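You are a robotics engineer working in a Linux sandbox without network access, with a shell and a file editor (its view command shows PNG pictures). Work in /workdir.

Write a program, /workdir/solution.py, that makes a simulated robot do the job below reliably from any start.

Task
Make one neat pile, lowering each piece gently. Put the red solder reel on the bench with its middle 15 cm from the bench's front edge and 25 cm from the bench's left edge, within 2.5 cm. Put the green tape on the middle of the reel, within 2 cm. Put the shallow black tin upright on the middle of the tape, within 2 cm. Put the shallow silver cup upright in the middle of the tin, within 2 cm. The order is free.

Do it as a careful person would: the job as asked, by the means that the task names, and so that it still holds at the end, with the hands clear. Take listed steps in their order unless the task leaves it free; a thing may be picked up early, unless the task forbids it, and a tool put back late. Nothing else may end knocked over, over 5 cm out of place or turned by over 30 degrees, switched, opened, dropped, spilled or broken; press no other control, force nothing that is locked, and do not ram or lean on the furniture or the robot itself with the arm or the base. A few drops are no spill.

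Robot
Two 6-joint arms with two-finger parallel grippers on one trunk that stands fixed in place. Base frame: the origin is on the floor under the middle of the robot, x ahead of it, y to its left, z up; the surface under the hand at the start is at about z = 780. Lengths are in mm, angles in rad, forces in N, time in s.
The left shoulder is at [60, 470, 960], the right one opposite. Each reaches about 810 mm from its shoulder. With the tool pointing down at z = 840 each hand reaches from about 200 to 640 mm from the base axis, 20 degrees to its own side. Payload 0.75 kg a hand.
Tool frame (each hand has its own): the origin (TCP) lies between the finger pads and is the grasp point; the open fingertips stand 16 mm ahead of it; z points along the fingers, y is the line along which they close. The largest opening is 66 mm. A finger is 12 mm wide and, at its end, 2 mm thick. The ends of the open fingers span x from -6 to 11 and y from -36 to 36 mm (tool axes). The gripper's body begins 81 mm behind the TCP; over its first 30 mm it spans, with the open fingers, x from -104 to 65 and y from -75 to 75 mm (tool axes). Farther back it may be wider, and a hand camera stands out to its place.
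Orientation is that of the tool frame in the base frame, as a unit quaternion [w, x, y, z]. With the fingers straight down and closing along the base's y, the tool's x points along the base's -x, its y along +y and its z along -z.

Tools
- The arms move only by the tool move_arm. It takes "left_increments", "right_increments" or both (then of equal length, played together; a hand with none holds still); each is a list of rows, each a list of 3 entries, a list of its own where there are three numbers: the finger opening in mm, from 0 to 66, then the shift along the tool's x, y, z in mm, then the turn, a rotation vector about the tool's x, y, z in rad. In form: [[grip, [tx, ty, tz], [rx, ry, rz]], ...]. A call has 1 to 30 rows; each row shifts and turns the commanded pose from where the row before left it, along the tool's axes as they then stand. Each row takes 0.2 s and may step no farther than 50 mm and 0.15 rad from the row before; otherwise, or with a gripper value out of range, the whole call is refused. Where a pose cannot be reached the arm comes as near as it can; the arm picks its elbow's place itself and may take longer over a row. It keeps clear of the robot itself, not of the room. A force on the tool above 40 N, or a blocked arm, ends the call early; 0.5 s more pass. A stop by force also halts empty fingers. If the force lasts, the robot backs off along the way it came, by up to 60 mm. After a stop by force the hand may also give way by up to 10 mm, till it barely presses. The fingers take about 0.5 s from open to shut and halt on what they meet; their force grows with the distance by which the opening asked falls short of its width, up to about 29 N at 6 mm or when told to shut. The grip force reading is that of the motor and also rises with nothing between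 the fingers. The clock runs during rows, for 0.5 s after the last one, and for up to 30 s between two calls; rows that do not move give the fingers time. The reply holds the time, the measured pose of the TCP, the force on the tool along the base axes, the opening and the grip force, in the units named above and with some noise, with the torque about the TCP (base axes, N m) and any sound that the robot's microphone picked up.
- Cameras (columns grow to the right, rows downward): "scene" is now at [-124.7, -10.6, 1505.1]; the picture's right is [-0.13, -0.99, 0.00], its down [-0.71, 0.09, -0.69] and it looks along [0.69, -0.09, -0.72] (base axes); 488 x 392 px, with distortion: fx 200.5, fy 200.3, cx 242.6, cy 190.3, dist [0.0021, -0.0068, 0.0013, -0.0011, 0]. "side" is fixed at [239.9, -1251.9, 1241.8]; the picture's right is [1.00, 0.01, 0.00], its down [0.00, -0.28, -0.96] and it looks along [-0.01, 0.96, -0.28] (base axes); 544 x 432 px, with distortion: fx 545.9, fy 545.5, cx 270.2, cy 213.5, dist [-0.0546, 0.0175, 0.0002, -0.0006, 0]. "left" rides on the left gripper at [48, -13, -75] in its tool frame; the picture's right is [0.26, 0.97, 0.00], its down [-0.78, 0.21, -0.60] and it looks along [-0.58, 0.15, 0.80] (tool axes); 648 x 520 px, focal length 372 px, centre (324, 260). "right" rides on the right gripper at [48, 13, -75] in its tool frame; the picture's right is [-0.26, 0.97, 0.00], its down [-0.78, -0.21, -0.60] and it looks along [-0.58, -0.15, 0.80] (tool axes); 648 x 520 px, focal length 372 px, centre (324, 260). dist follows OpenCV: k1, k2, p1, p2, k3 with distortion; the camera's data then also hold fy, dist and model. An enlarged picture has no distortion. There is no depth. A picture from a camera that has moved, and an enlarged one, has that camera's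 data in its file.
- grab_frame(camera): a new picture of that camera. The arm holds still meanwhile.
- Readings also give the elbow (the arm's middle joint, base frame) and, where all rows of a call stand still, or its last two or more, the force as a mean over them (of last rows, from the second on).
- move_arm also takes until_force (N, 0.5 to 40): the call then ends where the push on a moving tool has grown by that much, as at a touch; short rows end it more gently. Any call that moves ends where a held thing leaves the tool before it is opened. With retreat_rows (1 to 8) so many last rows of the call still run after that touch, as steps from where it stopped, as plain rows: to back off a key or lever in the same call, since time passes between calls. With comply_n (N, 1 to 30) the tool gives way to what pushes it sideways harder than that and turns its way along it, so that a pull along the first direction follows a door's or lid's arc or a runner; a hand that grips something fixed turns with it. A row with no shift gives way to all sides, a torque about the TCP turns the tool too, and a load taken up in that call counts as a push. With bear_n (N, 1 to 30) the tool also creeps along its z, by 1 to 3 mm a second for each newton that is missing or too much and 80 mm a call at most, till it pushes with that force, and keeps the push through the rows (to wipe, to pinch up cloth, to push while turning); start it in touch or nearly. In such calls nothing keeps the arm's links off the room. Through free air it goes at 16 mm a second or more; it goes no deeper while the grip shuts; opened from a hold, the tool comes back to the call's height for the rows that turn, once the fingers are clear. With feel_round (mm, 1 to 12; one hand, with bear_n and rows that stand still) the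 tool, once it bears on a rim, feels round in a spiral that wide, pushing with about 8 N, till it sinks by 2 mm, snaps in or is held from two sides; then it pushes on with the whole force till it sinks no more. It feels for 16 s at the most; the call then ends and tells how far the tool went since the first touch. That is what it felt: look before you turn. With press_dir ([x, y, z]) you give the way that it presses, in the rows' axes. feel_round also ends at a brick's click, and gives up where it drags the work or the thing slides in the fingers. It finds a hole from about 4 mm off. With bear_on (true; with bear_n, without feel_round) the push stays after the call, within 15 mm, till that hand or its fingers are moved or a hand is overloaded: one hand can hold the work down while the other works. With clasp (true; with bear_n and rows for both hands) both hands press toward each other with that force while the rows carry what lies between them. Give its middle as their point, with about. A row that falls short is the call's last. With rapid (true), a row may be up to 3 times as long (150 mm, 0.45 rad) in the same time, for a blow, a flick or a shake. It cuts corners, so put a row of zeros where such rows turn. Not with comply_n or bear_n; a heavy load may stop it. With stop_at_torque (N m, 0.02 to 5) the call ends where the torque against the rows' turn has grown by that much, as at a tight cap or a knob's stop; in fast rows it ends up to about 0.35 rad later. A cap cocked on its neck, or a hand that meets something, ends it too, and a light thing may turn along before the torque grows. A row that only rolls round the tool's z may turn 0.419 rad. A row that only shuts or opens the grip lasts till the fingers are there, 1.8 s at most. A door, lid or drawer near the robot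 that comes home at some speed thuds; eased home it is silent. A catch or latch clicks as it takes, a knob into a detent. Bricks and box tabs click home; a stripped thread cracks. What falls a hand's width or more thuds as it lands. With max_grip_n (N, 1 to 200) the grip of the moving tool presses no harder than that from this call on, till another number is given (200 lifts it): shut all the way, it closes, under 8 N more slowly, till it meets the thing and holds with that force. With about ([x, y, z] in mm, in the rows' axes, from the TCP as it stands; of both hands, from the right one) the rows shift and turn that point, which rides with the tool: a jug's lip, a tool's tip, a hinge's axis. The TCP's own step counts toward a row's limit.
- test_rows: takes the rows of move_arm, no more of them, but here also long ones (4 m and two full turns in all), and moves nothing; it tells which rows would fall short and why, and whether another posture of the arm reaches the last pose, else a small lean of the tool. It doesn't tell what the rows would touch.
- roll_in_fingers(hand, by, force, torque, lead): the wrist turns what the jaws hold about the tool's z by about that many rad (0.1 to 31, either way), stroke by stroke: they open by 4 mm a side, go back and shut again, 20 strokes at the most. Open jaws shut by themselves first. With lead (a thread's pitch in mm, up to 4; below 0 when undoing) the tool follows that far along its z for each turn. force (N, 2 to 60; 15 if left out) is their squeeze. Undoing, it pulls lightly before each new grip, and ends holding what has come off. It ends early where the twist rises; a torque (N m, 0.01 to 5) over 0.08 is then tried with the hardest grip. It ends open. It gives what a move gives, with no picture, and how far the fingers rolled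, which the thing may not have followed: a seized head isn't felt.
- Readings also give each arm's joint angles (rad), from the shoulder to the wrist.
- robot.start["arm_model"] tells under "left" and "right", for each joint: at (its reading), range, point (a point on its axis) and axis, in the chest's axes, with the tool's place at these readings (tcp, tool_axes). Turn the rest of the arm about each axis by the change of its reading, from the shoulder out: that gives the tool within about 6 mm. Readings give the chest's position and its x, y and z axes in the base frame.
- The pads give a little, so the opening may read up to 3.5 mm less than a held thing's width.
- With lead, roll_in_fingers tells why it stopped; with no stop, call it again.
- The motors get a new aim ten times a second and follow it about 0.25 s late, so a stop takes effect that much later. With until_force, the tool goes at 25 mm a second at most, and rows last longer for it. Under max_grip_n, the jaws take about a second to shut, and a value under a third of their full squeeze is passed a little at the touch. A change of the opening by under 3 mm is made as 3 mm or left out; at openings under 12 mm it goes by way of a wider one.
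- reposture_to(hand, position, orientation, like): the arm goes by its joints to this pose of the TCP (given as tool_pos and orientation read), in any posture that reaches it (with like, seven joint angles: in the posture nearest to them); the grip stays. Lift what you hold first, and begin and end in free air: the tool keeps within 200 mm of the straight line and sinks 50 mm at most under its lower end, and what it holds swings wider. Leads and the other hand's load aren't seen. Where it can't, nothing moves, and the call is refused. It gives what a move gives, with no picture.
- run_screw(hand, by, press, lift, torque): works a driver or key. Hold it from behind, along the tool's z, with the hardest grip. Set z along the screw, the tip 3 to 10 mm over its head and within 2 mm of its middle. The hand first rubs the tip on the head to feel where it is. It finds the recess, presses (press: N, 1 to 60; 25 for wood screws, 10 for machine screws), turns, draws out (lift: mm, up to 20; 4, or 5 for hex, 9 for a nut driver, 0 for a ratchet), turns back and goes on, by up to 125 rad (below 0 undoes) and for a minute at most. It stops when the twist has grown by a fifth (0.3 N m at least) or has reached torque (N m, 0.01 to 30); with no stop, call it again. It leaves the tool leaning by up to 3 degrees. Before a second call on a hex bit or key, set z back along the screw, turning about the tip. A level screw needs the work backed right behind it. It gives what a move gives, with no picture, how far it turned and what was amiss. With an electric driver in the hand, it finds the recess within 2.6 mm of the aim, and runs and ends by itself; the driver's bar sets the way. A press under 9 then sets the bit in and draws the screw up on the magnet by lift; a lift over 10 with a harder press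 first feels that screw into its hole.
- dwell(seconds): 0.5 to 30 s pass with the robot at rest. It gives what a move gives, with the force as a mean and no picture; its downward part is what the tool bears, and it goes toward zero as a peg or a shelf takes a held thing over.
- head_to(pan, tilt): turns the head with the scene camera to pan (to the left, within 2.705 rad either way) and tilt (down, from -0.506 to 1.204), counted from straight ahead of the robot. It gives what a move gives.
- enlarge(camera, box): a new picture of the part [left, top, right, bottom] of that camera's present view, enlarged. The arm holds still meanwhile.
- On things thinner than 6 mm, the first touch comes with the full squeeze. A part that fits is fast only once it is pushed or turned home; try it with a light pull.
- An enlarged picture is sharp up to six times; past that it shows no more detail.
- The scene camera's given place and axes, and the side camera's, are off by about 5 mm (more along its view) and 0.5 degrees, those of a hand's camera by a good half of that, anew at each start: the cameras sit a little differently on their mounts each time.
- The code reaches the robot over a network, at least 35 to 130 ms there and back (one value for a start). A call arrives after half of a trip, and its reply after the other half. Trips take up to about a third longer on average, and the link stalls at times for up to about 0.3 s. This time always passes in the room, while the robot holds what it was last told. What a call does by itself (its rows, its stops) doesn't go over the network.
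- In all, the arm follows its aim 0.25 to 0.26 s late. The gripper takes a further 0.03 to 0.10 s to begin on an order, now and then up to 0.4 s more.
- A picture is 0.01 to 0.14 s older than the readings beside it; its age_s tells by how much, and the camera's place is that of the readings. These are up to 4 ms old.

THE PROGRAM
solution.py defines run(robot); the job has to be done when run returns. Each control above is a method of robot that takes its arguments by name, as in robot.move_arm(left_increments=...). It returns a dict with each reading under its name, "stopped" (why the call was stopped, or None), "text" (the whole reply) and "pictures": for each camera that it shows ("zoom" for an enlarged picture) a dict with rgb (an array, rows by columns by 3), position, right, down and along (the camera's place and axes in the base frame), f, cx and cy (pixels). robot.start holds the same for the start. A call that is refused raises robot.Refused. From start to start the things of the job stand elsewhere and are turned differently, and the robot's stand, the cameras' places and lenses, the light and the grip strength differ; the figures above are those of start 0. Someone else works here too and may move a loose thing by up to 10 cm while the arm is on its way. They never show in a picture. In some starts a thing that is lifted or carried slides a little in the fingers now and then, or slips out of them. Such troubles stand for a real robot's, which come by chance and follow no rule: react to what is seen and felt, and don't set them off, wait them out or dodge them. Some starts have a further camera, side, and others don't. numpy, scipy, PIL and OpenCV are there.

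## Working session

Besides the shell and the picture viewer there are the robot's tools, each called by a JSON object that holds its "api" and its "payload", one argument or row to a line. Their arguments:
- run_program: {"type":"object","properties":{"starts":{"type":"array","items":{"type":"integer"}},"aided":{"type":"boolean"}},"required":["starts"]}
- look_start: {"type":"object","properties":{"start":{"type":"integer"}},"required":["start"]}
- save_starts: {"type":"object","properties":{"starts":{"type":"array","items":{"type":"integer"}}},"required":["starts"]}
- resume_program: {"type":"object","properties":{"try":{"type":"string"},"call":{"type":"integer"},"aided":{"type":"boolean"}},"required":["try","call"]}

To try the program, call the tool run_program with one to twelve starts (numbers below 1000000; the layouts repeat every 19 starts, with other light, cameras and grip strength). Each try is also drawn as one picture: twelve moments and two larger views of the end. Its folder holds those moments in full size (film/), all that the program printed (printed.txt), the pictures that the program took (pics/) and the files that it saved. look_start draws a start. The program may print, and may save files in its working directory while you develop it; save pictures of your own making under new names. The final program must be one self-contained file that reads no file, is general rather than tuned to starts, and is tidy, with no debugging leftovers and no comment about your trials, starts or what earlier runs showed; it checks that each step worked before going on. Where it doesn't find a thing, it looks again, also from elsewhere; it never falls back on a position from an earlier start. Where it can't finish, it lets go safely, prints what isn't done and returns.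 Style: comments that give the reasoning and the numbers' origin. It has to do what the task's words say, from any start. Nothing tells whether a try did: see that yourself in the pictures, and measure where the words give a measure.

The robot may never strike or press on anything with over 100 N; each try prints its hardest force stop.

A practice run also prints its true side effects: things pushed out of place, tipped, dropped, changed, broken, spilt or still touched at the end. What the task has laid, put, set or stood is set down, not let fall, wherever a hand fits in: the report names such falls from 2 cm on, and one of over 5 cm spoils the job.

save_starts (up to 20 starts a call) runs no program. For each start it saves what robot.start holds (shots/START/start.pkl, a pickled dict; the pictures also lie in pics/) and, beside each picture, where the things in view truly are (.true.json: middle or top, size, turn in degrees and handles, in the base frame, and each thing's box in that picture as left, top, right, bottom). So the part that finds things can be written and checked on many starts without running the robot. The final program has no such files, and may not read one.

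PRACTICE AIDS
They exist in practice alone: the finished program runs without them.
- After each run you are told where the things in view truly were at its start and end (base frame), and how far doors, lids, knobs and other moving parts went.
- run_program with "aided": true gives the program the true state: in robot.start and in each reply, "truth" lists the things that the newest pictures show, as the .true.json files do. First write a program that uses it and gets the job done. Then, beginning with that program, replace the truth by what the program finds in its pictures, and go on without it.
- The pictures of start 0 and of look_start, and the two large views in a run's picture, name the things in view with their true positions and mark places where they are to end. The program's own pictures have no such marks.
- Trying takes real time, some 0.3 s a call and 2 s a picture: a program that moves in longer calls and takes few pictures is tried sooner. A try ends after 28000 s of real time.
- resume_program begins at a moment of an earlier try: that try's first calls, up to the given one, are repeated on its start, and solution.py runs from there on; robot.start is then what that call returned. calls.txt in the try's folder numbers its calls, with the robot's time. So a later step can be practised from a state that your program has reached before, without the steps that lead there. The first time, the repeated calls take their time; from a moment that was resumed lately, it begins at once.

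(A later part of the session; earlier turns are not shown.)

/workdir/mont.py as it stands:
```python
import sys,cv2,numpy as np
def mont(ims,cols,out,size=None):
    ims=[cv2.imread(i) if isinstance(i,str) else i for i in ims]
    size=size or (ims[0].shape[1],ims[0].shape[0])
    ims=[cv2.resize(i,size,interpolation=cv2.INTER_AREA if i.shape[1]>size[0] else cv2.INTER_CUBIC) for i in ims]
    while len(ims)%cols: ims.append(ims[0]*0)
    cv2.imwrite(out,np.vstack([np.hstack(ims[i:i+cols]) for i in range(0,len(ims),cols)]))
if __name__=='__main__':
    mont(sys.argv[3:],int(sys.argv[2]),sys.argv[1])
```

View /workdir/pics/a.png

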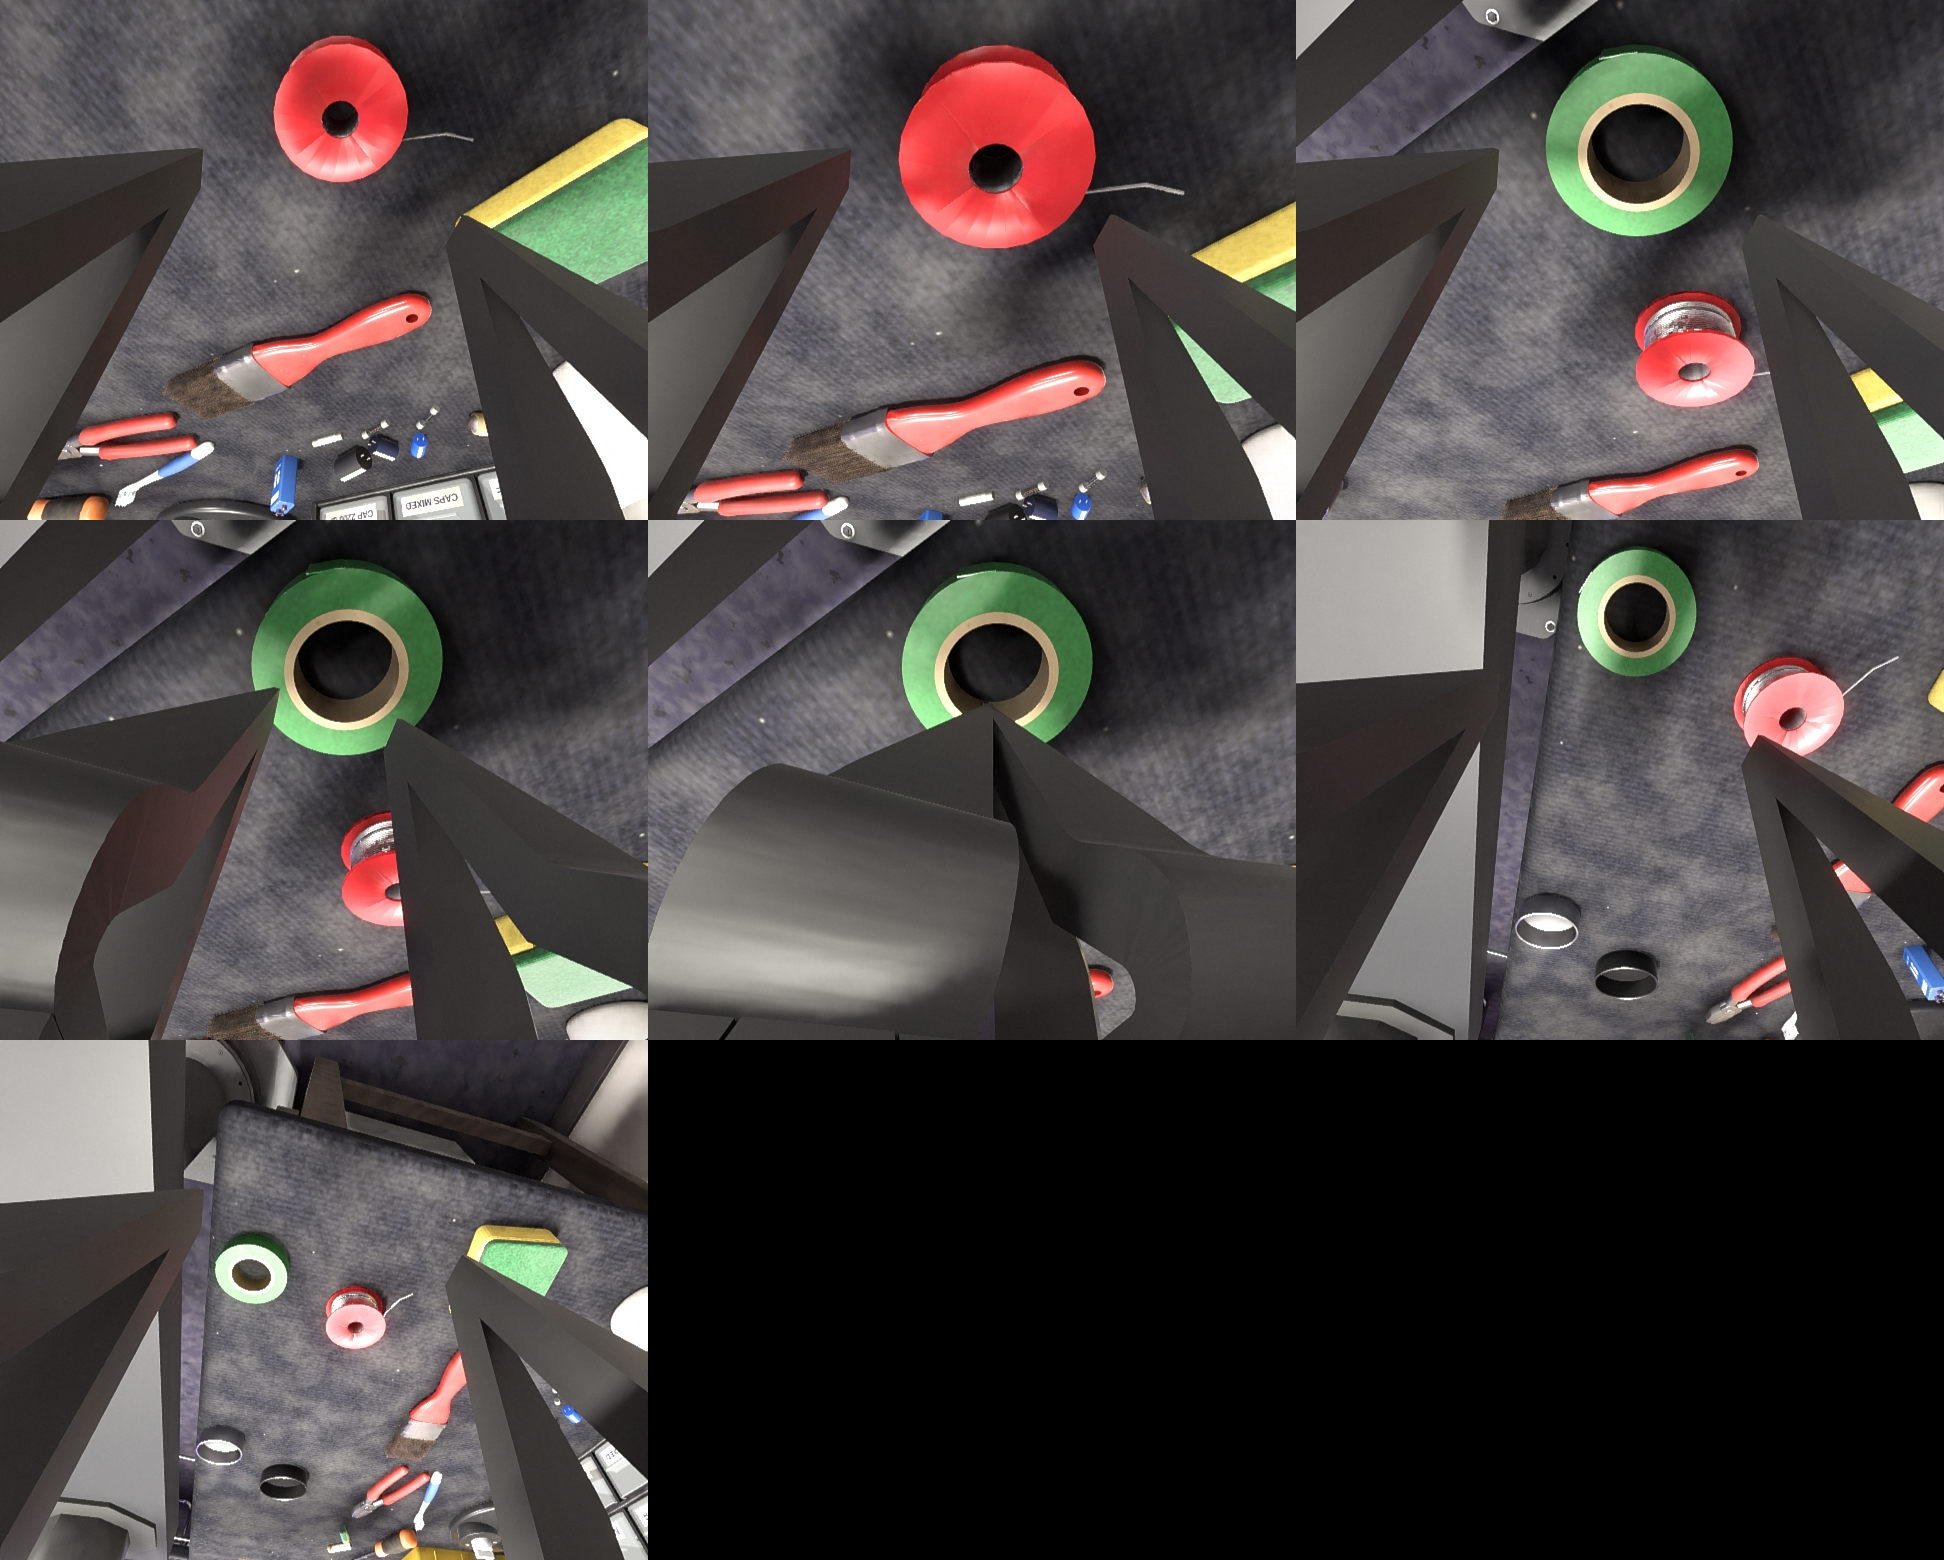

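View /workdir/pics/b.png

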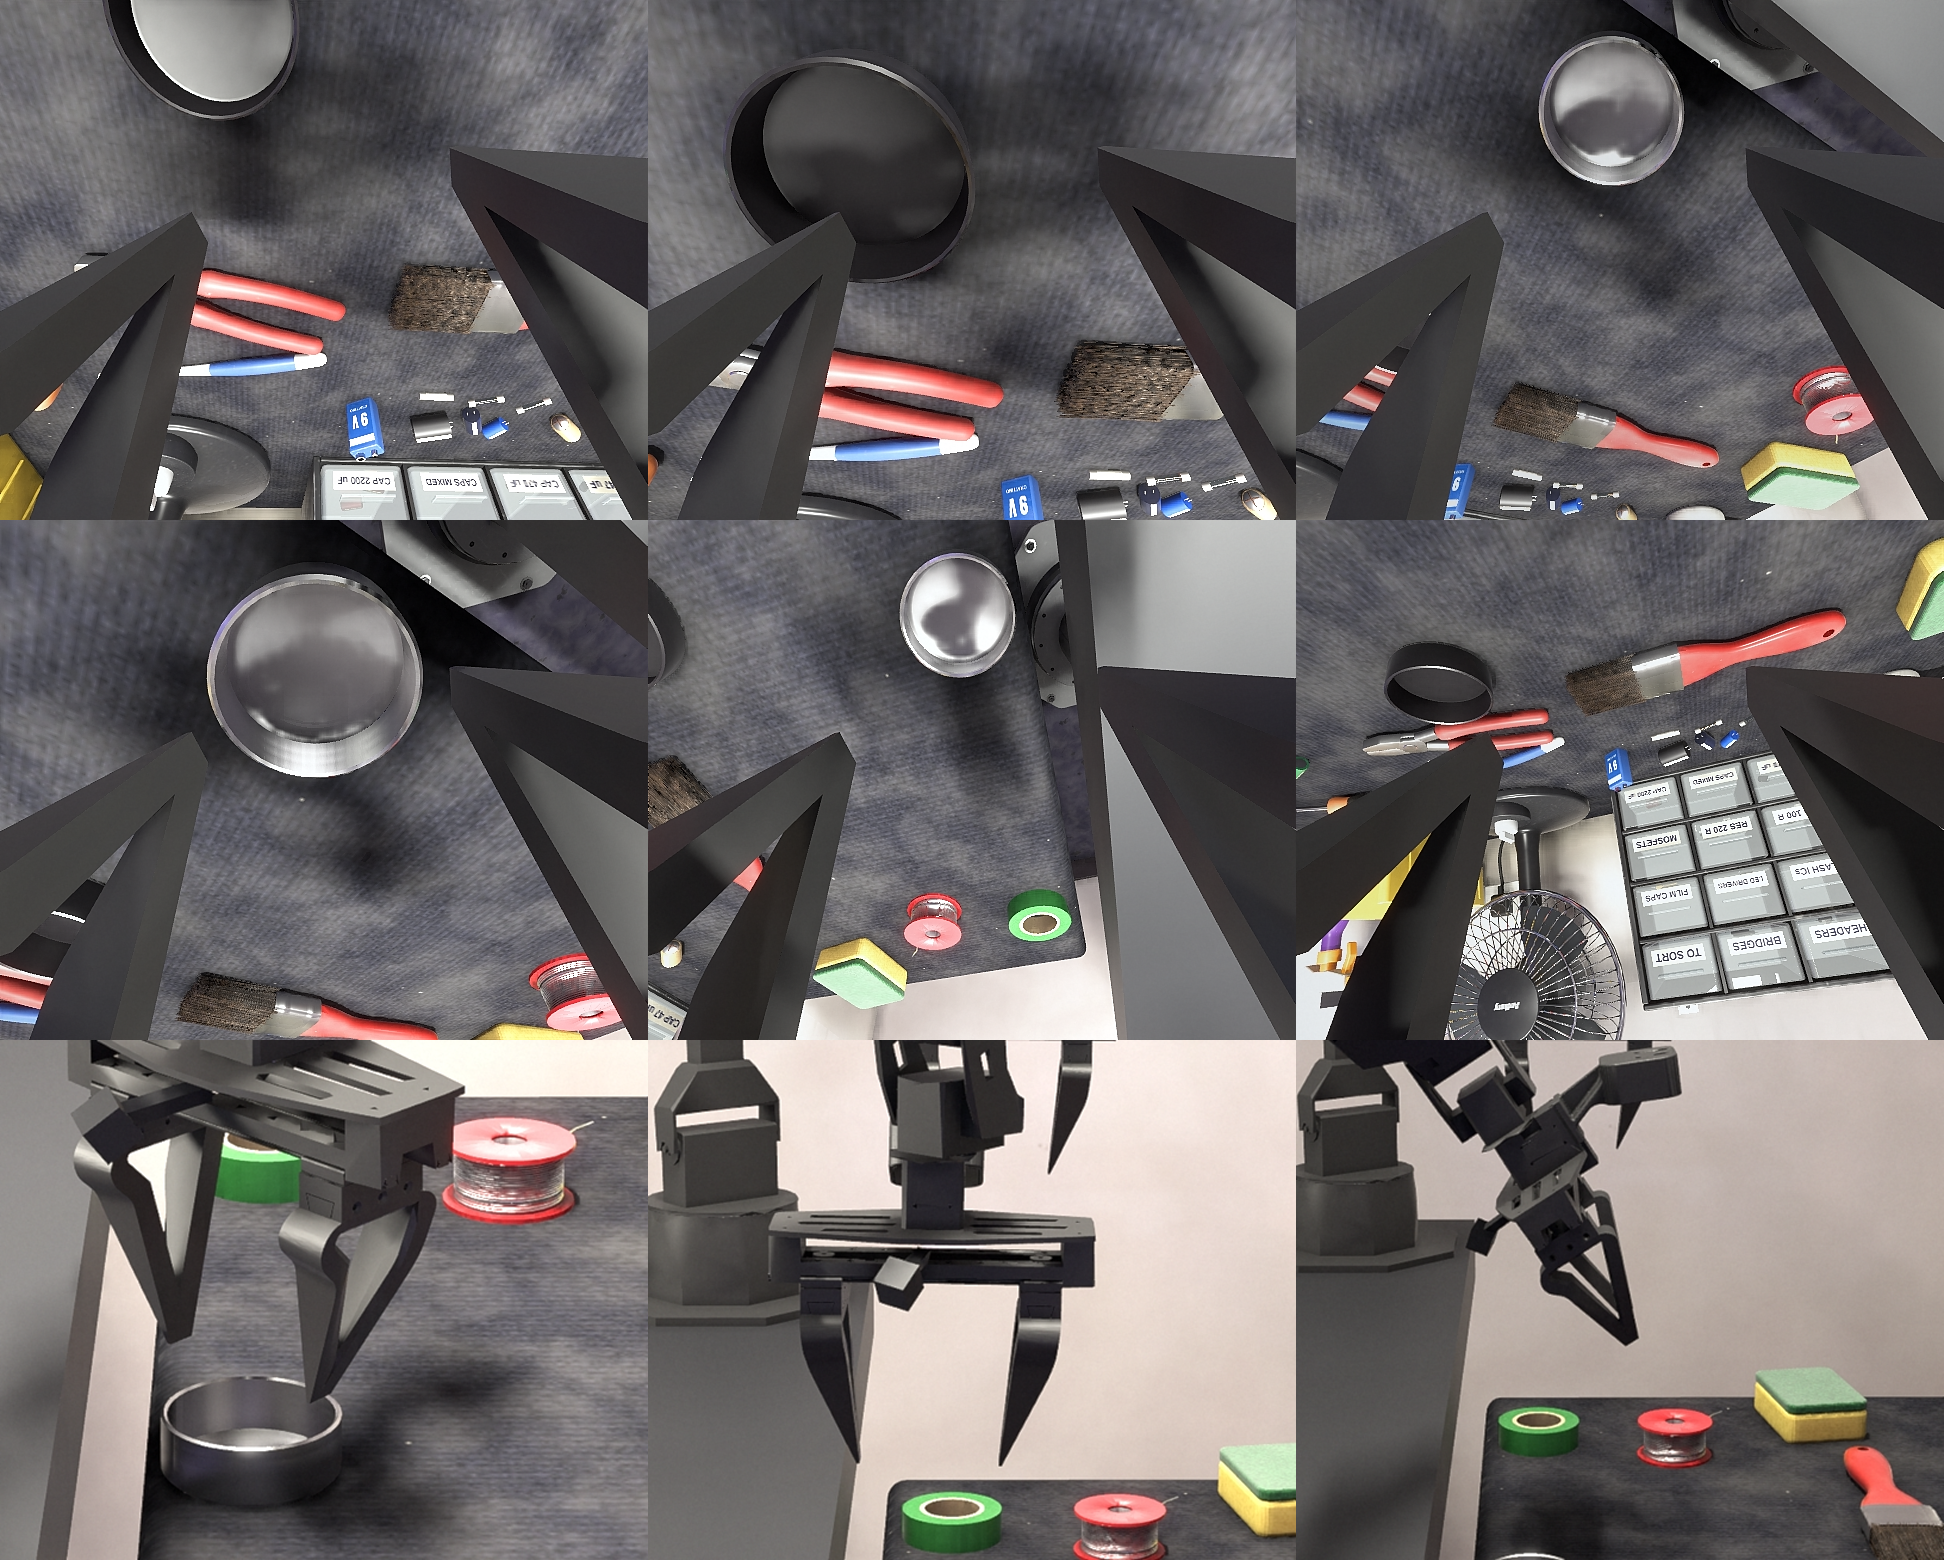

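```bash
cd /workdir; cat > lib0.py <<'E'
import numpy as np, pickle, time, cv2
from scipy.spatial.transform import Rotation as Rot
def qR(q): return Rot.from_quat([q[1],q[2],q[3],q[0]]).as_matrix()
def down(yaw=0,tilt=0,roll=0):
    return Rot.from_euler('z',yaw).as_matrix()@np.diag([-1.,1,-1])@Rot.from_euler('y',tilt).as_matrix()@Rot.from_euler('x',roll).as_matrix()
def proj(c,P):
    d=np.array(P)-c['position']; z=d@c['along']
    return np.array([c['cx']+c['f']*(d@c['right'])/z,c['cy']+c['f']*(d@c['down'])/z])
NAMES=['reel of solder wire','insulating tape','black parts tin','tip cleaner cup']
class Arm:
    def __init__(s,robot,side,log):
        s.r=robot;s.side=side;s.log=log
        st=robot.start
        s.p=np.array(st[side+'_tool_pos'],float);s.R=qR(st[side+'_orientation']);s.g=66
        s.last=st; s.sh=np.array([60,470 if side=='left' else -470.])
    def az(s,p): return np.arctan2(p[1]-s.sh[1],p[0]-s.sh[0])
    def rows(s,p,R,g=None,step=35,rot=0.12):
        g=s.g if g is None else g
        rv=Rot.from_matrix(s.R.T@R).as_rotvec()
        n=int(max(1,np.ceil(np.linalg.norm(p-s.p)/step),np.ceil(np.linalg.norm(rv)/rot)))
        rows=[];Rc=s.R.copy()
        for i in range(n):
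            rows.append([g,list(Rc.T@(p-s.p)/n),list(rv/n)]);Rc=Rc@Rot.from_rotvec(rv/n).as_matrix()
        return rows
    def go(s,p,R=None,g=None,step=35,tag='',still=0,pic=False,**kw):
        p=np.array(p,float);R=s.R if R is None else R
        rows=s.rows(p,R,g,step)
        if g is not None:s.g=g
        rows+=[[s.g,[0,0,0],[0,0,0]]]*still
        for i in range(0,len(rows),30):
            r=s.r.move_arm(**{s.side+'_increments':rows[i:i+30]},**kw)
        s.p=p;s.R=R;s.last=r
        if r['stopped']: print(tag,r['stopped'])
        e=dict(tag=tag,side=s.side,p=p,R=R,r=r,step=step)
        if pic: e['g']=s.r.grab_frame(camera=s.side)
        s.log.append(e)
        return e.get('g',r)
E
cat lib0.py > solution.py; cat >> solution.py <<'E'
def run(robot):
    log=[]
    st=robot.start
    rng=np.random.default_rng(int(abs(st['left_tool_pos'][0])*10))
    T={}
    def upd(r):
        for t in r.get('truth',[]): T[t['name']]=t
    upd(st)
    L=Arm(robot,'left',log);R=Arm(robot,'right',log)
    L.go([330,330,1020],down(-0.5));R.go([330,-480,1020],down(0))
    robot.head_to(pan=-0.1,tilt=0.95)
    r=robot.grab_frame(camera='scene');upd(r);log.append(dict(tag='scene',g=r))
    c=r['pictures']['scene']
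    def zoom(P,half,tag):
        u=proj(c,P);h=half*c['f']/900
        r=robot.enlarge(camera='scene',box=[int(u[0]-h),int(u[1]-h*.8),int(u[0]+h),int(u[1]+h*.8)]);log.append(dict(tag=tag,g=r))
    for n in NAMES: zoom(T[n]['centre'],150,'zoom '+n)
    zoom([350,-50,780],420,'wide')
    zoom([350,130,780],260,'wideL')
    zoom([350,-230,780],260,'wideR')
    for A,names in ((L,NAMES[:2]),(R,NAMES[2:])):
        if A is L:
            A.go([280,150,980],down(-1.57),tag='edge',pic=True,still=2)
            A.go([300,100,950],down(-1.9),tag='edge',pic=True,still=2)
        for n in names:
            for z,dy,tl in ((940,0,0),(890,0,0),(850,0,0),(860,rng.uniform(-.8,.8),0),(870,0,-.3)):
                p=np.array(T[n]['centre']);p[2]=z
                if A.p[2]<880 and np.linalg.norm((A.p-p)[:2])>30: A.go(A.p+[0,0,50])
                upd(A.go(p+np.r_[rng.uniform(-15,15,2),0],down(A.az(p)+dy,tl),tag=n,pic=True,still=2))
            p=A.p.copy()
            for d in ([4,0,0],[8,0,0],[12,0,0],[8,0,0],[4,0,0],[0,0,0],[0,5,0],[0,10,0],[0,5,0],[0,0,0],[0,0,10],[0,0,20],[0,0,30],[0,0,20],[0,0,10],[0,0,0]):
                A.go(p+d,tag='small '+n,pic=(n==names[0]),still=1)
        A.go(A.p+[0,0,90])
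        if A is L:A.go([330,330,1020],down(-0.5))
        else:
            A.go([280,-250,980],down(1.57),tag='edge',pic=True,still=2)
            A.go([300,-150,950],down(1.9),tag='edge',pic=True,still=2)
    pickle.dump((st,log),open('log.pkl','wb'))
E
```

```text
(no output)
```

{"api": "run_program", "payload": {
  "starts": [1,2,4,6,10,13],
  "aided": true
}}

```text
start 1: the program ran to its end; ended at 119 s after 160 calls; force stops 0; side effects: none; picture: runs/004_start1/film.png
truly, at the start (base frame, mm): reel of solder wire middle [402.0, 79.0, 794.0], turned -113.0 degrees; bench front strip top [365.0, -550.0, 780.0], turned -90.0 degrees; insulating tape middle [282.0, 75.0, 789.0], turned -11.0 degrees; black parts tin middle [387.0, -193.0, 791.0], turned 90.0 degrees; tip cleaner cup middle [280.0, -41.0, 791.0], turned -66.0 degrees; sponge middle [510.0, 140.0, 796.0]; dusting brush middle [537.0, -60.0, 788.0], turned -89.0 degrees; mug middle [675.0, 155.0, 827.0], turned 110.0 degrees; blown glass fuse middle [670.0, 0.0, 783.0], turned -50.0 degrees; bulged brown capacitor middle [698.0, 44.0, 789.0], turned -130.0 degrees; glass fuse middle [666.0, -50.0, 783.0], turned -70.0 degrees; pliers middle [547.0, -289.0, 788.0], turned -106.0 degrees
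truly, at the end (base frame, mm): reel of solder wire middle [402.0, 79.0, 794.0], turned -113.0 degrees; bench front strip top [365.0, -550.0, 780.0], turned -90.0 degrees; insulating tape middle [282.0, 75.0, 789.0], turned -11.0 degrees; black parts tin middle [387.0, -193.0, 791.0], turned 90.0 degrees; tip cleaner cup middle [280.0, -41.0, 791.0], turned -66.0 degrees; dusting brush middle [537.0, -60.0, 788.0], turned -89.0 degrees; pliers middle [547.0, -289.0, 788.0], turned -106.0 degrees; sponge middle [510.0, 140.0, 796.0]; flux brush middle [635.0, -300.0, 788.0], turned -77.0 degrees; ceramic fuse middle [662.0, -100.0, 783.0], turned -90.0 degrees; block battery middle [685.0, -165.0, 804.0], turned -55.0 degrees; glass fuse middle [666.0, -50.0, 783.0], turned -70.0 degrees; blown glass fuse middle [670.0, 0.0, 783.0], turned -50.0 degrees; green penlight cell middle [540.0, -470.0, 787.0], turned -66.0 degrees; dark blue capacitor middle [692.0, -55.0, 788.0], turned 25.0 degrees; mug middle [675.0, 155.0, 827.0], turned 110.0 degrees
truly, parts that move: top drawer chest drawer slides from 0 (shut) to 315 (open) mm: 0 at the start, 0 to 0 on the way, 0 at the end

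start 2: the program ran to its end; ended at 122 s after 160 calls; force stops 0; side effects: none; picture: runs/004_start2/film.png
truly, at the start (base frame, mm): reel of solder wire middle [377.0, 110.0, 794.0], turned -90.0 degrees; bench front strip top [315.0, -500.0, 780.0], turned -90.0 degrees; insulating tape middle [284.0, 144.0, 789.0], turned 57.0 degrees; black parts tin middle [357.0, -184.0, 791.0], turned -130.0 degrees; tip cleaner cup middle [251.0, -126.0, 791.0], turned -63.0 degrees; sponge middle [460.0, 190.0, 796.0]; pliers middle [497.0, -239.0, 788.0], turned -106.0 degrees; dusting brush middle [487.0, -10.0, 788.0], turned -89.0 degrees; flux brush middle [585.0, -250.0, 788.0], turned -77.0 degrees; mug middle [625.0, 205.0, 827.0], turned 110.0 degrees; blown glass fuse middle [620.0, 50.0, 783.0], turned -50.0 degrees; block battery middle [635.0, -115.0, 804.0], turned -55.0 degrees; glass fuse middle [616.0, 0.0, 783.0], turned -70.0 degrees; ceramic fuse middle [612.0, -50.0, 783.0], turned -90.0 degrees; bulged brown capacitor middle [648.0, 94.0, 789.0], turned -130.0 degrees; green penlight cell middle [490.0, -420.0, 787.0], turned -66.0 degrees
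truly, at the end (base frame, mm): reel of solder wire middle [377.0, 110.0, 794.0], turned -90.0 degrees; bench front strip top [315.0, -500.0, 780.0], turned -90.0 degrees; insulating tape middle [284.0, 144.0, 789.0], turned 57.0 degrees; black parts tin middle [357.0, -184.0, 791.0], turned -130.0 degrees; tip cleaner cup middle [251.0, -126.0, 791.0], turned -63.0 degrees; pliers middle [497.0, -239.0, 788.0], turned -106.0 degrees; dusting brush middle [487.0, -10.0, 788.0], turned -89.0 degrees; sponge middle [460.0, 190.0, 796.0]; flux brush middle [585.0, -250.0, 788.0], turned -77.0 degrees; green penlight cell middle [490.0, -420.0, 787.0], turned -66.0 degrees; block battery middle [635.0, -115.0, 804.0], turned -55.0 degrees; ceramic fuse middle [612.0, -50.0, 783.0], turned -90.0 degrees; mug middle [625.0, 205.0, 827.0], turned 110.0 degrees; glass fuse middle [616.0, 0.0, 783.0], turned -70.0 degrees; big black capacitor middle [652.0, -44.0, 791.0], turned -70.0 degrees; dark blue capacitor middle [642.0, -6.0, 788.0], turned 25.0 degrees
truly, parts that move: desk fan vanes turns from 0 (shut) to 180 (open) degrees: 0 at the start, 0 to 0 on the way, 0 at the end; desk fan speed dial turns from 0 (shut) to 120 (open) degrees: 0 at the start, 0 to 0 on the way, 0 at the end

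start 4: the program ran to its end; ended at 130 s after 160 calls; force stops 0; side effects: none; picture: runs/004_start4/film.png
truly, at the start (base frame, mm): reel of solder wire middle [377.0, 60.0, 794.0], turned -90.0 degrees; bench front strip top [315.0, -550.0, 780.0], turned -90.0 degrees; insulating tape middle [273.0, 115.0, 789.0], turned 52.0 degrees; black parts tin middle [370.0, -207.0, 791.0], turned 22.0 degrees; tip cleaner cup middle [265.0, -102.0, 791.0], turned 92.0 degrees; sponge middle [460.0, 140.0, 796.0]; dusting brush middle [487.0, -60.0, 788.0], turned -89.0 degrees; pliers middle [497.0, -289.0, 788.0], turned -106.0 degrees; mug middle [625.0, 155.0, 827.0], turned 110.0 degrees; blown glass fuse middle [620.0, 0.0, 783.0], turned -50.0 degrees
truly, at the end (base frame, mm): reel of solder wire middle [377.0, 60.0, 794.0], turned -90.0 degrees; bench front strip top [315.0, -550.0, 780.0], turned -90.0 degrees; insulating tape middle [273.0, 115.0, 789.0], turned 52.0 degrees; black parts tin middle [370.0, -207.0, 791.0], turned 22.0 degrees; tip cleaner cup middle [265.0, -102.0, 791.0], turned 92.0 degrees; dusting brush middle [487.0, -60.0, 788.0], turned -89.0 degrees; pliers middle [497.0, -289.0, 788.0], turned -106.0 degrees; sponge middle [460.0, 140.0, 796.0]; flux brush middle [585.0, -300.0, 788.0], turned -77.0 degrees; ceramic fuse middle [612.0, -100.0, 783.0], turned -90.0 degrees; block battery middle [635.0, -165.0, 804.0], turned -55.0 degrees; glass fuse middle [616.0, -50.0, 783.0], turned -70.0 degrees; big black capacitor middle [652.0, -94.0, 791.0], turned -70.0 degrees; dark blue capacitor middle [642.0, -56.0, 788.0], turned 25.0 degrees; blown glass fuse middle [620.0, 0.0, 783.0], turned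 -50.0 degrees; green penlight cell middle [490.0, -470.0, 787.0], turned -66.0 degrees
truly, parts that move: desk fan vanes turns from 0 (shut) to 180 (open) degrees: 0 at the start, 0 to 0 on the way, 0 at the end; desk fan speed dial turns from 0 (shut) to 120 (open) degrees: 0 at the start, 0 to 0 on the way, 0 at the end

start 6: the program ran to its end; ended at 122 s after 161 calls; force stops 0; side effects: none; picture: runs/004_start6/film.png
truly, at the start (base frame, mm): reel of solder wire middle [399.0, 52.0, 794.0], turned 107.0 degrees; bench front strip top [365.0, -550.0, 780.0], turned -90.0 degrees; insulating tape middle [294.0, 102.0, 789.0], turned -10.0 degrees; black parts tin middle [448.0, -173.0, 791.0], turned -84.0 degrees; tip cleaner cup middle [315.0, -189.0, 791.0], turned 1.0 degrees; sponge middle [510.0, 140.0, 796.0]; pliers middle [547.0, -289.0, 788.0], turned -106.0 degrees; dusting brush middle [537.0, -60.0, 788.0], turned -89.0 degrees; flux brush middle [635.0, -300.0, 788.0], turned -77.0 degrees; green penlight cell middle [540.0, -470.0, 787.0], turned -66.0 degrees; mug middle [675.0, 155.0, 827.0], turned 110.0 degrees; block battery middle [685.0, -165.0, 804.0], turned -55.0 degrees; ceramic fuse middle [662.0, -100.0, 783.0], turned -90.0 degrees; blown glass fuse middle [670.0, 0.0, 783.0], turned -50.0 degrees; white penlight cell middle [548.0, -532.0, 787.0], turned -138.0 degrees; desk fan vanes middle [778.0, -350.0, 1045.0], turned to 0.0 degrees (shut 0.0, open 180.0)
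truly, at the end (base frame, mm): reel of solder wire middle [395.0, 110.0, 794.0], turned 101.0 degrees; bench front strip top [365.0, -550.0, 780.0], turned -90.0 degrees; insulating tape middle [294.0, 102.0, 789.0], turned -10.0 degrees; black parts tin middle [448.0, -173.0, 791.0], turned -84.0 degrees; tip cleaner cup middle [315.0, -189.0, 791.0], turned 1.0 degrees; dusting brush middle [537.0, -60.0, 788.0], turned -89.0 degrees; pliers middle [547.0, -289.0, 788.0], turned -106.0 degrees; sponge middle [510.0, 140.0, 796.0]; flux brush middle [635.0, -300.0, 788.0], turned -77.0 degrees; ceramic fuse middle [662.0, -100.0, 783.0], turned -90.0 degrees; block battery middle [685.0, -165.0, 804.0], turned -55.0 degrees; glass fuse middle [666.0, -50.0, 783.0], turned -70.0 degrees; green penlight cell middle [540.0, -470.0, 787.0], turned -66.0 degrees; blown glass fuse middle [670.0, 0.0, 783.0], turned -50.0 degrees; big black capacitor middle [702.0, -94.0, 791.0], turned -70.0 degrees; dark blue capacitor middle [692.0, -56.0, 788.0], turned 25.0 degrees
truly, parts that move: desk fan vanes turns from 0 (shut) to 180 (open) degrees: 0 at the start, 0 to 0 on the way, 0 at the end; top drawer chest drawer slides from 0 (shut) to 315 (open) mm: 0 at the start, 0 to 0 on the way, 0 at the end

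start 10: the program ran to its end; ended at 128 s after 160 calls; force stops 0; side effects: none; picture: runs/004_start10/film.png
truly, at the start (base frame, mm): reel of solder wire middle [362.0, 149.0, 794.0], turned 87.0 degrees; bench front strip top [315.0, -500.0, 780.0], turned -90.0 degrees; insulating tape middle [272.0, 174.0, 789.0], turned -98.0 degrees; black parts tin middle [293.0, -79.0, 791.0], turned 72.0 degrees; tip cleaner cup middle [232.0, 20.0, 791.0], turned -100.0 degrees; dusting brush middle [487.0, -10.0, 788.0], turned -89.0 degrees; sponge middle [460.0, 190.0, 796.0]; pliers middle [497.0, -239.0, 788.0], turned -106.0 degrees; ceramic fuse middle [612.0, -50.0, 783.0], turned -90.0 degrees; block battery middle [635.0, -115.0, 804.0], turned -55.0 degrees; glass fuse middle [616.0, 0.0, 783.0], turned -70.0 degrees; mug middle [625.0, 205.0, 827.0], turned 110.0 degrees; flux brush middle [585.0, -250.0, 788.0], turned -77.0 degrees; dark blue capacitor middle [642.0, -6.0, 788.0], turned 25.0 degrees; blown glass fuse middle [620.0, 50.0, 783.0], turned -50.0 degrees; big black capacitor middle [652.0, -44.0, 791.0], turned -70.0 degrees
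truly, at the end (base frame, mm): reel of solder wire middle [362.0, 149.0, 794.0], turned 87.0 degrees; bench front strip top [315.0, -500.0, 780.0], turned -90.0 degrees; insulating tape middle [272.0, 174.0, 789.0], turned -98.0 degrees; black parts tin middle [293.0, -79.0, 791.0], turned 72.0 degrees; tip cleaner cup middle [232.0, 20.0, 791.0], turned -100.0 degrees; pliers middle [497.0, -239.0, 788.0], turned -106.0 degrees; dusting brush middle [487.0, -10.0, 788.0], turned -89.0 degrees; sponge middle [460.0, 190.0, 796.0]; flux brush middle [585.0, -250.0, 788.0], turned -77.0 degrees; green penlight cell middle [490.0, -420.0, 787.0], turned -66.0 degrees; block battery middle [635.0, -115.0, 804.0], turned -55.0 degrees; ceramic fuse middle [612.0, -50.0, 783.0], turned -90.0 degrees; mug middle [625.0, 205.0, 827.0], turned 110.0 degrees; glass fuse middle [616.0, 0.0, 783.0], turned -70.0 degrees; big black capacitor middle [652.0, -44.0, 791.0], turned -70.0 degrees; dark blue capacitor middle [642.0, -6.0, 788.0], turned 25.0 degrees
truly, parts that move: desk fan vanes turns from 0 (shut) to 180 (open) degrees: 0 at the start, 0 to 0 on the way, 0 at the end

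start 13: the program ran to its end; ended at 121 s after 160 calls; force stops 0; side effects: none; picture: runs/004_start13/film.png
truly, at the start (base frame, mm): reel of solder wire middle [253.0, 185.0, 794.0], turned 0.0 degrees; bench front strip top [315.0, -500.0, 780.0], turned -90.0 degrees; insulating tape middle [227.0, 77.0, 789.0], turned 77.0 degrees; black parts tin middle [317.0, -160.0, 791.0], turned -103.0 degrees; tip cleaner cup middle [262.0, -30.0, 791.0], turned -73.0 degrees; sponge middle [460.0, 190.0, 796.0]; mug middle [625.0, 205.0, 827.0], turned 110.0 degrees; dusting brush middle [487.0, -10.0, 788.0], turned -89.0 degrees; bulged brown capacitor middle [648.0, 94.0, 789.0], turned -130.0 degrees; blown glass fuse middle [620.0, 50.0, 783.0], turned -50.0 degrees; glass fuse middle [616.0, 0.0, 783.0], turned -70.0 degrees; ten ohm resistor middle [768.0, 213.0, 869.0], turned -151.0 degrees; small blue capacitor middle [657.0, 25.0, 786.0], turned -30.0 degrees; pliers middle [497.0, -239.0, 788.0], turned -106.0 degrees; dark blue capacitor middle [642.0, -6.0, 788.0], turned 25.0 degrees; hundred ohm resistor middle [768.0, 105.0, 869.0], turned 164.0 degrees
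truly, at the end (base frame, mm): reel of solder wire middle [253.0, 185.0, 794.0], turned 0.0 degrees; bench front strip top [315.0, -500.0, 780.0], turned -90.0 degrees; insulating tape middle [227.0, 77.0, 789.0], turned 77.0 degrees; black parts tin middle [317.0, -160.0, 791.0], turned -103.0 degrees; tip cleaner cup middle [262.0, -30.0, 791.0], turned -73.0 degrees; pliers middle [497.0, -239.0, 788.0], turned -106.0 degrees; dusting brush middle [487.0, -10.0, 788.0], turned -89.0 degrees; sponge middle [460.0, 190.0, 796.0]; flux brush middle [585.0, -250.0, 788.0], turned -77.0 degrees; green penlight cell middle [490.0, -420.0, 787.0], turned -66.0 degrees; block battery middle [635.0, -115.0, 804.0], turned -55.0 degrees; ceramic fuse middle [612.0, -50.0, 783.0], turned -90.0 degrees; mug middle [625.0, 205.0, 827.0], turned 110.0 degrees; glass fuse middle [616.0, 0.0, 783.0], turned -70.0 degrees; big black capacitor middle [652.0, -44.0, 791.0], turned -70.0 degrees; dark blue capacitor middle [642.0, -6.0, 788.0], turned 25.0 degrees
truly, parts that move: desk fan vanes turns from 0 (shut) to 180 (open) degrees: 0 at the start, 0 to 0 on the way, 0 at the end; desk fan speed dial turns from 0 (shut) to 120 (open) degrees: 0 at the start, 0 to 0 on the way, 0 at the end
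```

```bash
cd /workdir; cat > kin.py <<'E'
import numpy as np
from scipy.spatial.transform import Rotation as Rot
from lib0 import qR
USED=[0,1,3,4,5,6]
def rv(v): return Rot.from_rotvec(v).as_matrix()
class Kin:
    def __init__(s,st,side):
        m=st['arm_model'][side]; ch=np.array(st['chest position'])
        s.q0=np.array(m['at'])[USED]; s.ax=np.array(m['axis'])[USED]; s.ax/=np.linalg.norm(s.ax,axis=1)[:,None]
        s.pt=np.array(m['point'])[USED]+ch; s.tcp=np.array(m['tcp'])+ch; s.R0=Rot.from_matrix(np.array(m['tool_axes']).T).as_matrix()
    def fk(s,q):
        R=np.eye(3);t=np.zeros(3);A=[];P=[]
        for a,p,d in zip(s.ax,s.pt,q-s.q0):
            A.append(R@a);P.append(R@p+t)
            Ri=rv(a*d); t=t+R@(p-Ri@p); R=R@Ri
        p=R@s.tcp+t;A=np.array(A)
        return p,R@s.R0,np.vstack([np.cross(A,p-np.array(P)).T,A.T])
    def ik(s,p,R,q):
        q=np.array(q,float)
        for i in range(30):
            p1,R1,J=s.fk(q);e=np.r_[p-p1,200*Rot.from_matrix(R@R1.T).as_rotvec()];J[3:]*=200
            d=np.linalg.solve(J.T@J+np.eye(6)*1,J.T@e);q+=d*min(1,.3/max(1e-9,abs(d).max()))
        return q
E
cat > an1.py <<'E'
import pickle,numpy as np,sys
from kin import *
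np.set_printoptions(suppress=True,linewidth=200)
st,log=pickle.load(open(f'runs/004_start{sys.argv[1]}/log.pkl','rb'))
K={s:Kin(st,s) for s in('left','right')};prev={}
for e in log:
    if 'side' not in e: continue
    s=e['side'];r=e['r'];q=np.array(r[s+'_joint angles'])[USED]
    pm=np.array(r[s+'_tool_pos']);Rm=qR(r[s+'_orientation'])
    qc=K[s].ik(e['p'],e['R'],q);qm=K[s].ik(pm,Rm,q)
    d=qc-prev.get(s,qc);prev[s]=qc
    if e['tag'].split()[-1:] in (['wire'],['tin']): print(s[0],e['tag'][:9].ljust(9),'dq',(d*1000).round().astype(int),'lag',((qc-qm)*1000).round().astype(int),'perr',(pm-e['p']).round(1),'fk',(K[s].fk(q)[0]-pm).round(1))
E
python3 an1.py 2
```

```text
l reel of s dq [-152  117 -150    1   33  899] lag [-2 11 -5  3 -1  0] perr [-1.2  0.6  3.8] fk [0.5 0.2 0.3]
l reel of s dq [   4   89   25    0 -114    4] lag [ 2  9 13 -1 -8  0] perr [ 2.5 -1.4  7.9] fk [ 0.2 -0.1  0.6]
l reel of s dq [  31   34   85    0 -119   31] lag [  2  11  13   0 -10   0] perr [ 3.  -1.8  8.5] fk [0.5 0.7 0.1]
l reel of s dq [  0 -19  -4   0  23 571] lag [ 2 -9  6 -1 -2  6] perr [ 1.  -0.1 -2.5] fk [0.2 0.4 0.3]
l reel of s dq [ -51 -167  280    9 -413 -629] lag [ -4 -28  14   7 -12 -13] perr [-0.7 -0.5 -9.7] fk [ 0.3 -0.   0.1]
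l small ree dq [ -7   8 -13   3   5  -9] lag [  1 -19   0   0  -5  -1] perr [-1.8  2.3 -9.7] fk [ 0.6 -0.1  1. ]
l small ree dq [ -7   8 -13   3   5  -9] lag [ -2 -11  -9   4   1  -7] perr [-2.9  2.6 -8.1] fk [ 0.5 -0.2  1. ]
l small ree dq [ -7   8 -13   3   5  -9] lag [-2 -4 -9  4  3 -8] perr [-2.4  1.8 -4.5] fk [0.2 0.3 0.4]
l small ree dq [ 7 -8 13 -3 -5  9] lag [  2 -11   4  -1  -2  -1] perr [ 0.6  0.6 -4. ] fk [-0.2  0.1 -0.1]
l small ree dq [ 7 -8 13 -3 -5  9] lag [  3 -18  10   0  -3   1] perr [ 1.7  0.1 -5.9] fk [0.4 0.3 0.4]
l small ree dq [ 7 -8 13 -3 -5  9] lag [  1 -24   9   0  -3  -1] perr [ 0.7  0.2 -8.9] fk [ 0.3 -0.1  0.4]
l small ree dq [ -8 -10  17   4  -6 -11] lag [ -4 -25   9   4  -5  -8] perr [-0.9 -0.7 -9.2] fk [0.4 0.2 0.7]
l small ree dq [ -8 -10  16   4  -6 -11] lag [ -3 -25   8   4  -4  -8] perr [-0.9 -0.5 -9.3] fk [0.3 0.4 0.2]
l small ree dq [  8  10 -16  -4   6  11] lag [  2 -14  -8   2   1  -1] perr [-1.9  3.5 -9. ] fk [ 0.1  0.3 -0.1]
l small ree dq [  8  10 -17  -4   6  11] lag [  0  -3 -12   3   5  -5] perr [-2.1  2.8 -4.8] fk [-0.1  0.1 -0.3]
l small ree dq [  0 -17 -12   0  28   0] lag [  0 -20 -10   2   4  -3] perr [ -2.6   3.4 -12.2] fk [-0.2  0.1 -0.2]
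l small ree dq [  0 -16 -13   0  28   0] lag [  0 -24  -7   3   1  -4] perr [ -2.4   3.1 -13.5] fk [ 0.2 -0.3  0.2]
l small ree dq [  0 -15 -14   0  29   0] lag [  0 -23  -9   3   2  -3] perr [ -2.5   3.4 -13.7] fk [-0.   0.1  0.4]
l small ree dq [  0  15  14   0 -29   0] lag [ 0 -6  3  1 -4 -3] perr [-0.   0.4 -2.3] fk [-0.1  0.1  0.1]
l small ree dq [  0  16  13   0 -28   0] lag [ 0 10  8  0 -6 -2] perr [ 1.9 -1.6  7.2] fk [ 0.1 -0.1  0. ]
l small ree dq [  0  17  12   0 -28   0] lag [ 1 16  7 -1 -7  0] perr [ 1.7 -1.6  9.4] fk [ 0.2 -0.  -0.2]
r black par dq [ 786  510 -324    0 -186   20] lag [ 2 12 -9  0  1 -2] perr [-1.2 -1.9  2.5] fk [-0.2 -0.1 -0. ]
r black par dq [   3   45  116    0 -161    3] lag [  4  14  10  -1 -10   3] perr [2.5 0.5 8.1] fk [ 0.2  0.3 -0.2]
r black par dq [ 52  96   3   0 -99  52] lag [ 2 12  6 -1 -5  5] perr [2.3 1.4 6.7] fk [-0.1  0.2  0.3]
r black par dq [-22  22 -76   0  54 332] lag [-1 11 -8  0  5  5] perr [-1.  -0.3  2.3] fk [-0.3  0.2  0.2]
r black par dq [ -65 -208  323   25 -414 -438] lag [ -3 -16   2   4   1  -4] perr [-0.9  0.3 -5.9] fk [0.2 0.6 0.3]
r small bla dq [ -7   8 -12   4   4 -10] lag [ -2  -8 -10   4   5  -3] perr [-2.9 -2.  -5.8] fk [ 0.8 -0.   0.2]
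r small bla dq [ -7   8 -12   4   4 -10] lag [ -4   1 -12   6   6  -7] perr [-2.9 -1.3 -2.6] fk [ 0.3 -0.1 -0.3]
r small bla dq [ -7   8 -12   3   4 -10] lag [-4  8 -7  3  3 -5] perr [-2.  -0.1  1.1] fk [-0.2  0.2 -0.1]
r small bla dq [ 7 -8 12 -3 -4 10] lag [2 0 4 1 1 0] perr [1.9 0.1 1.2] fk [-0.2 -0.  -0.2]
r small bla dq [ 7 -8 12 -4 -4 10] lag [ 3 -7  6  1 -2 -2] perr [ 1.6 -0.2 -1.5] fk [-0.1  0.3 -0.3]
r small bla dq [ 7 -8 12 -4 -4 10] lag [  1 -15   7   1  -2  -2] perr [ 0.9  0.3 -4.2] fk [-0.2 -0.4 -0.7]
r small bla dq [ 11   9 -13  -6   4  15] lag [ 1 -6 -6  1  2 -4] perr [-1.4 -2.  -4.1] fk [ 0.2 -0.1  0.1]
r small bla dq [ 10   9 -13  -5   4  14] lag [ 4  2 -9 -3  5  3] perr [-0.7 -2.3 -1.3] fk [0.4 0.3 0.5]
r small bla dq [-10  -9  13   5  -4 -14] lag [-3 -6  4  4  2 -5] perr [ 0.7  1.4 -1.2] fk [0.3 0.2 0.5]
r small bla dq [-11  -9  13   6  -4 -15] lag [ -3 -14   5   4   3  -4] perr [ 0.4  1.4 -4.1] fk [0.4 0.1 0.3]
r small bla dq [  0 -20 -12  -1  32   1] lag [ -1 -18  -7   3   6  -1] perr [-2.2 -1.9 -9. ] fk [ 0.1 -0.1 -0.6]
r small bla dq [  0 -19 -13  -1  32   1] lag [ -1 -18 -12   4   7  -2] perr [ -3.3  -2.8 -10.6] fk [ 0.3  0.1 -0.2]
r small bla dq [  0 -18 -14  -1  33   1] lag [  0 -18 -10   0   5   2] perr [ -2.8  -2.4 -10.1] fk [0.4 0.4 0.1]
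r small bla dq [  0  18  14   1 -33  -1] lag [ 0  0  5  1 -3  0] perr [1.1 0.8 1.6] fk [-0.   0.2 -0.3]
r small bla dq [  0  19  13   1 -32  -1] lag [ 0 14  5  2 -2 -1] perr [2.1 1.6 7.3] fk [0.2 0.2 0.2]
r small bla dq [  0  20  12   1 -32  -1] lag [ 1 13  7  2 -2  0] perr [2.7 1.7 7.2] fk [0.1 0.4 0.3]
```

```bash
cd /workdir; python3 - <<'E'
import pickle,cv2,numpy as np
from mont import mont
ims=[];ims2=[]
for s in (1,2,4,6,10,13):
    st,log=pickle.load(open(f'runs/004_start{s}/log.pkl','rb'))
    for n in ('black parts tin','tip cleaner cup'):
        es=[e for e in log if e['tag']==n]
        for e in (es[1],es[2],es[4]): ims.append(e['g']['pictures']['right']['rgb'][:330,100:548,::-1])
    ims2+=[e['g']['pictures'][e['side']]['rgb'][...,::-1] for e in log if e['tag']=='edge']
mont(ims,6,'pics/a.png',(336,248));mont(ims2,4,'pics/b.png',(432,346))
E
```

```text
(no output)
```

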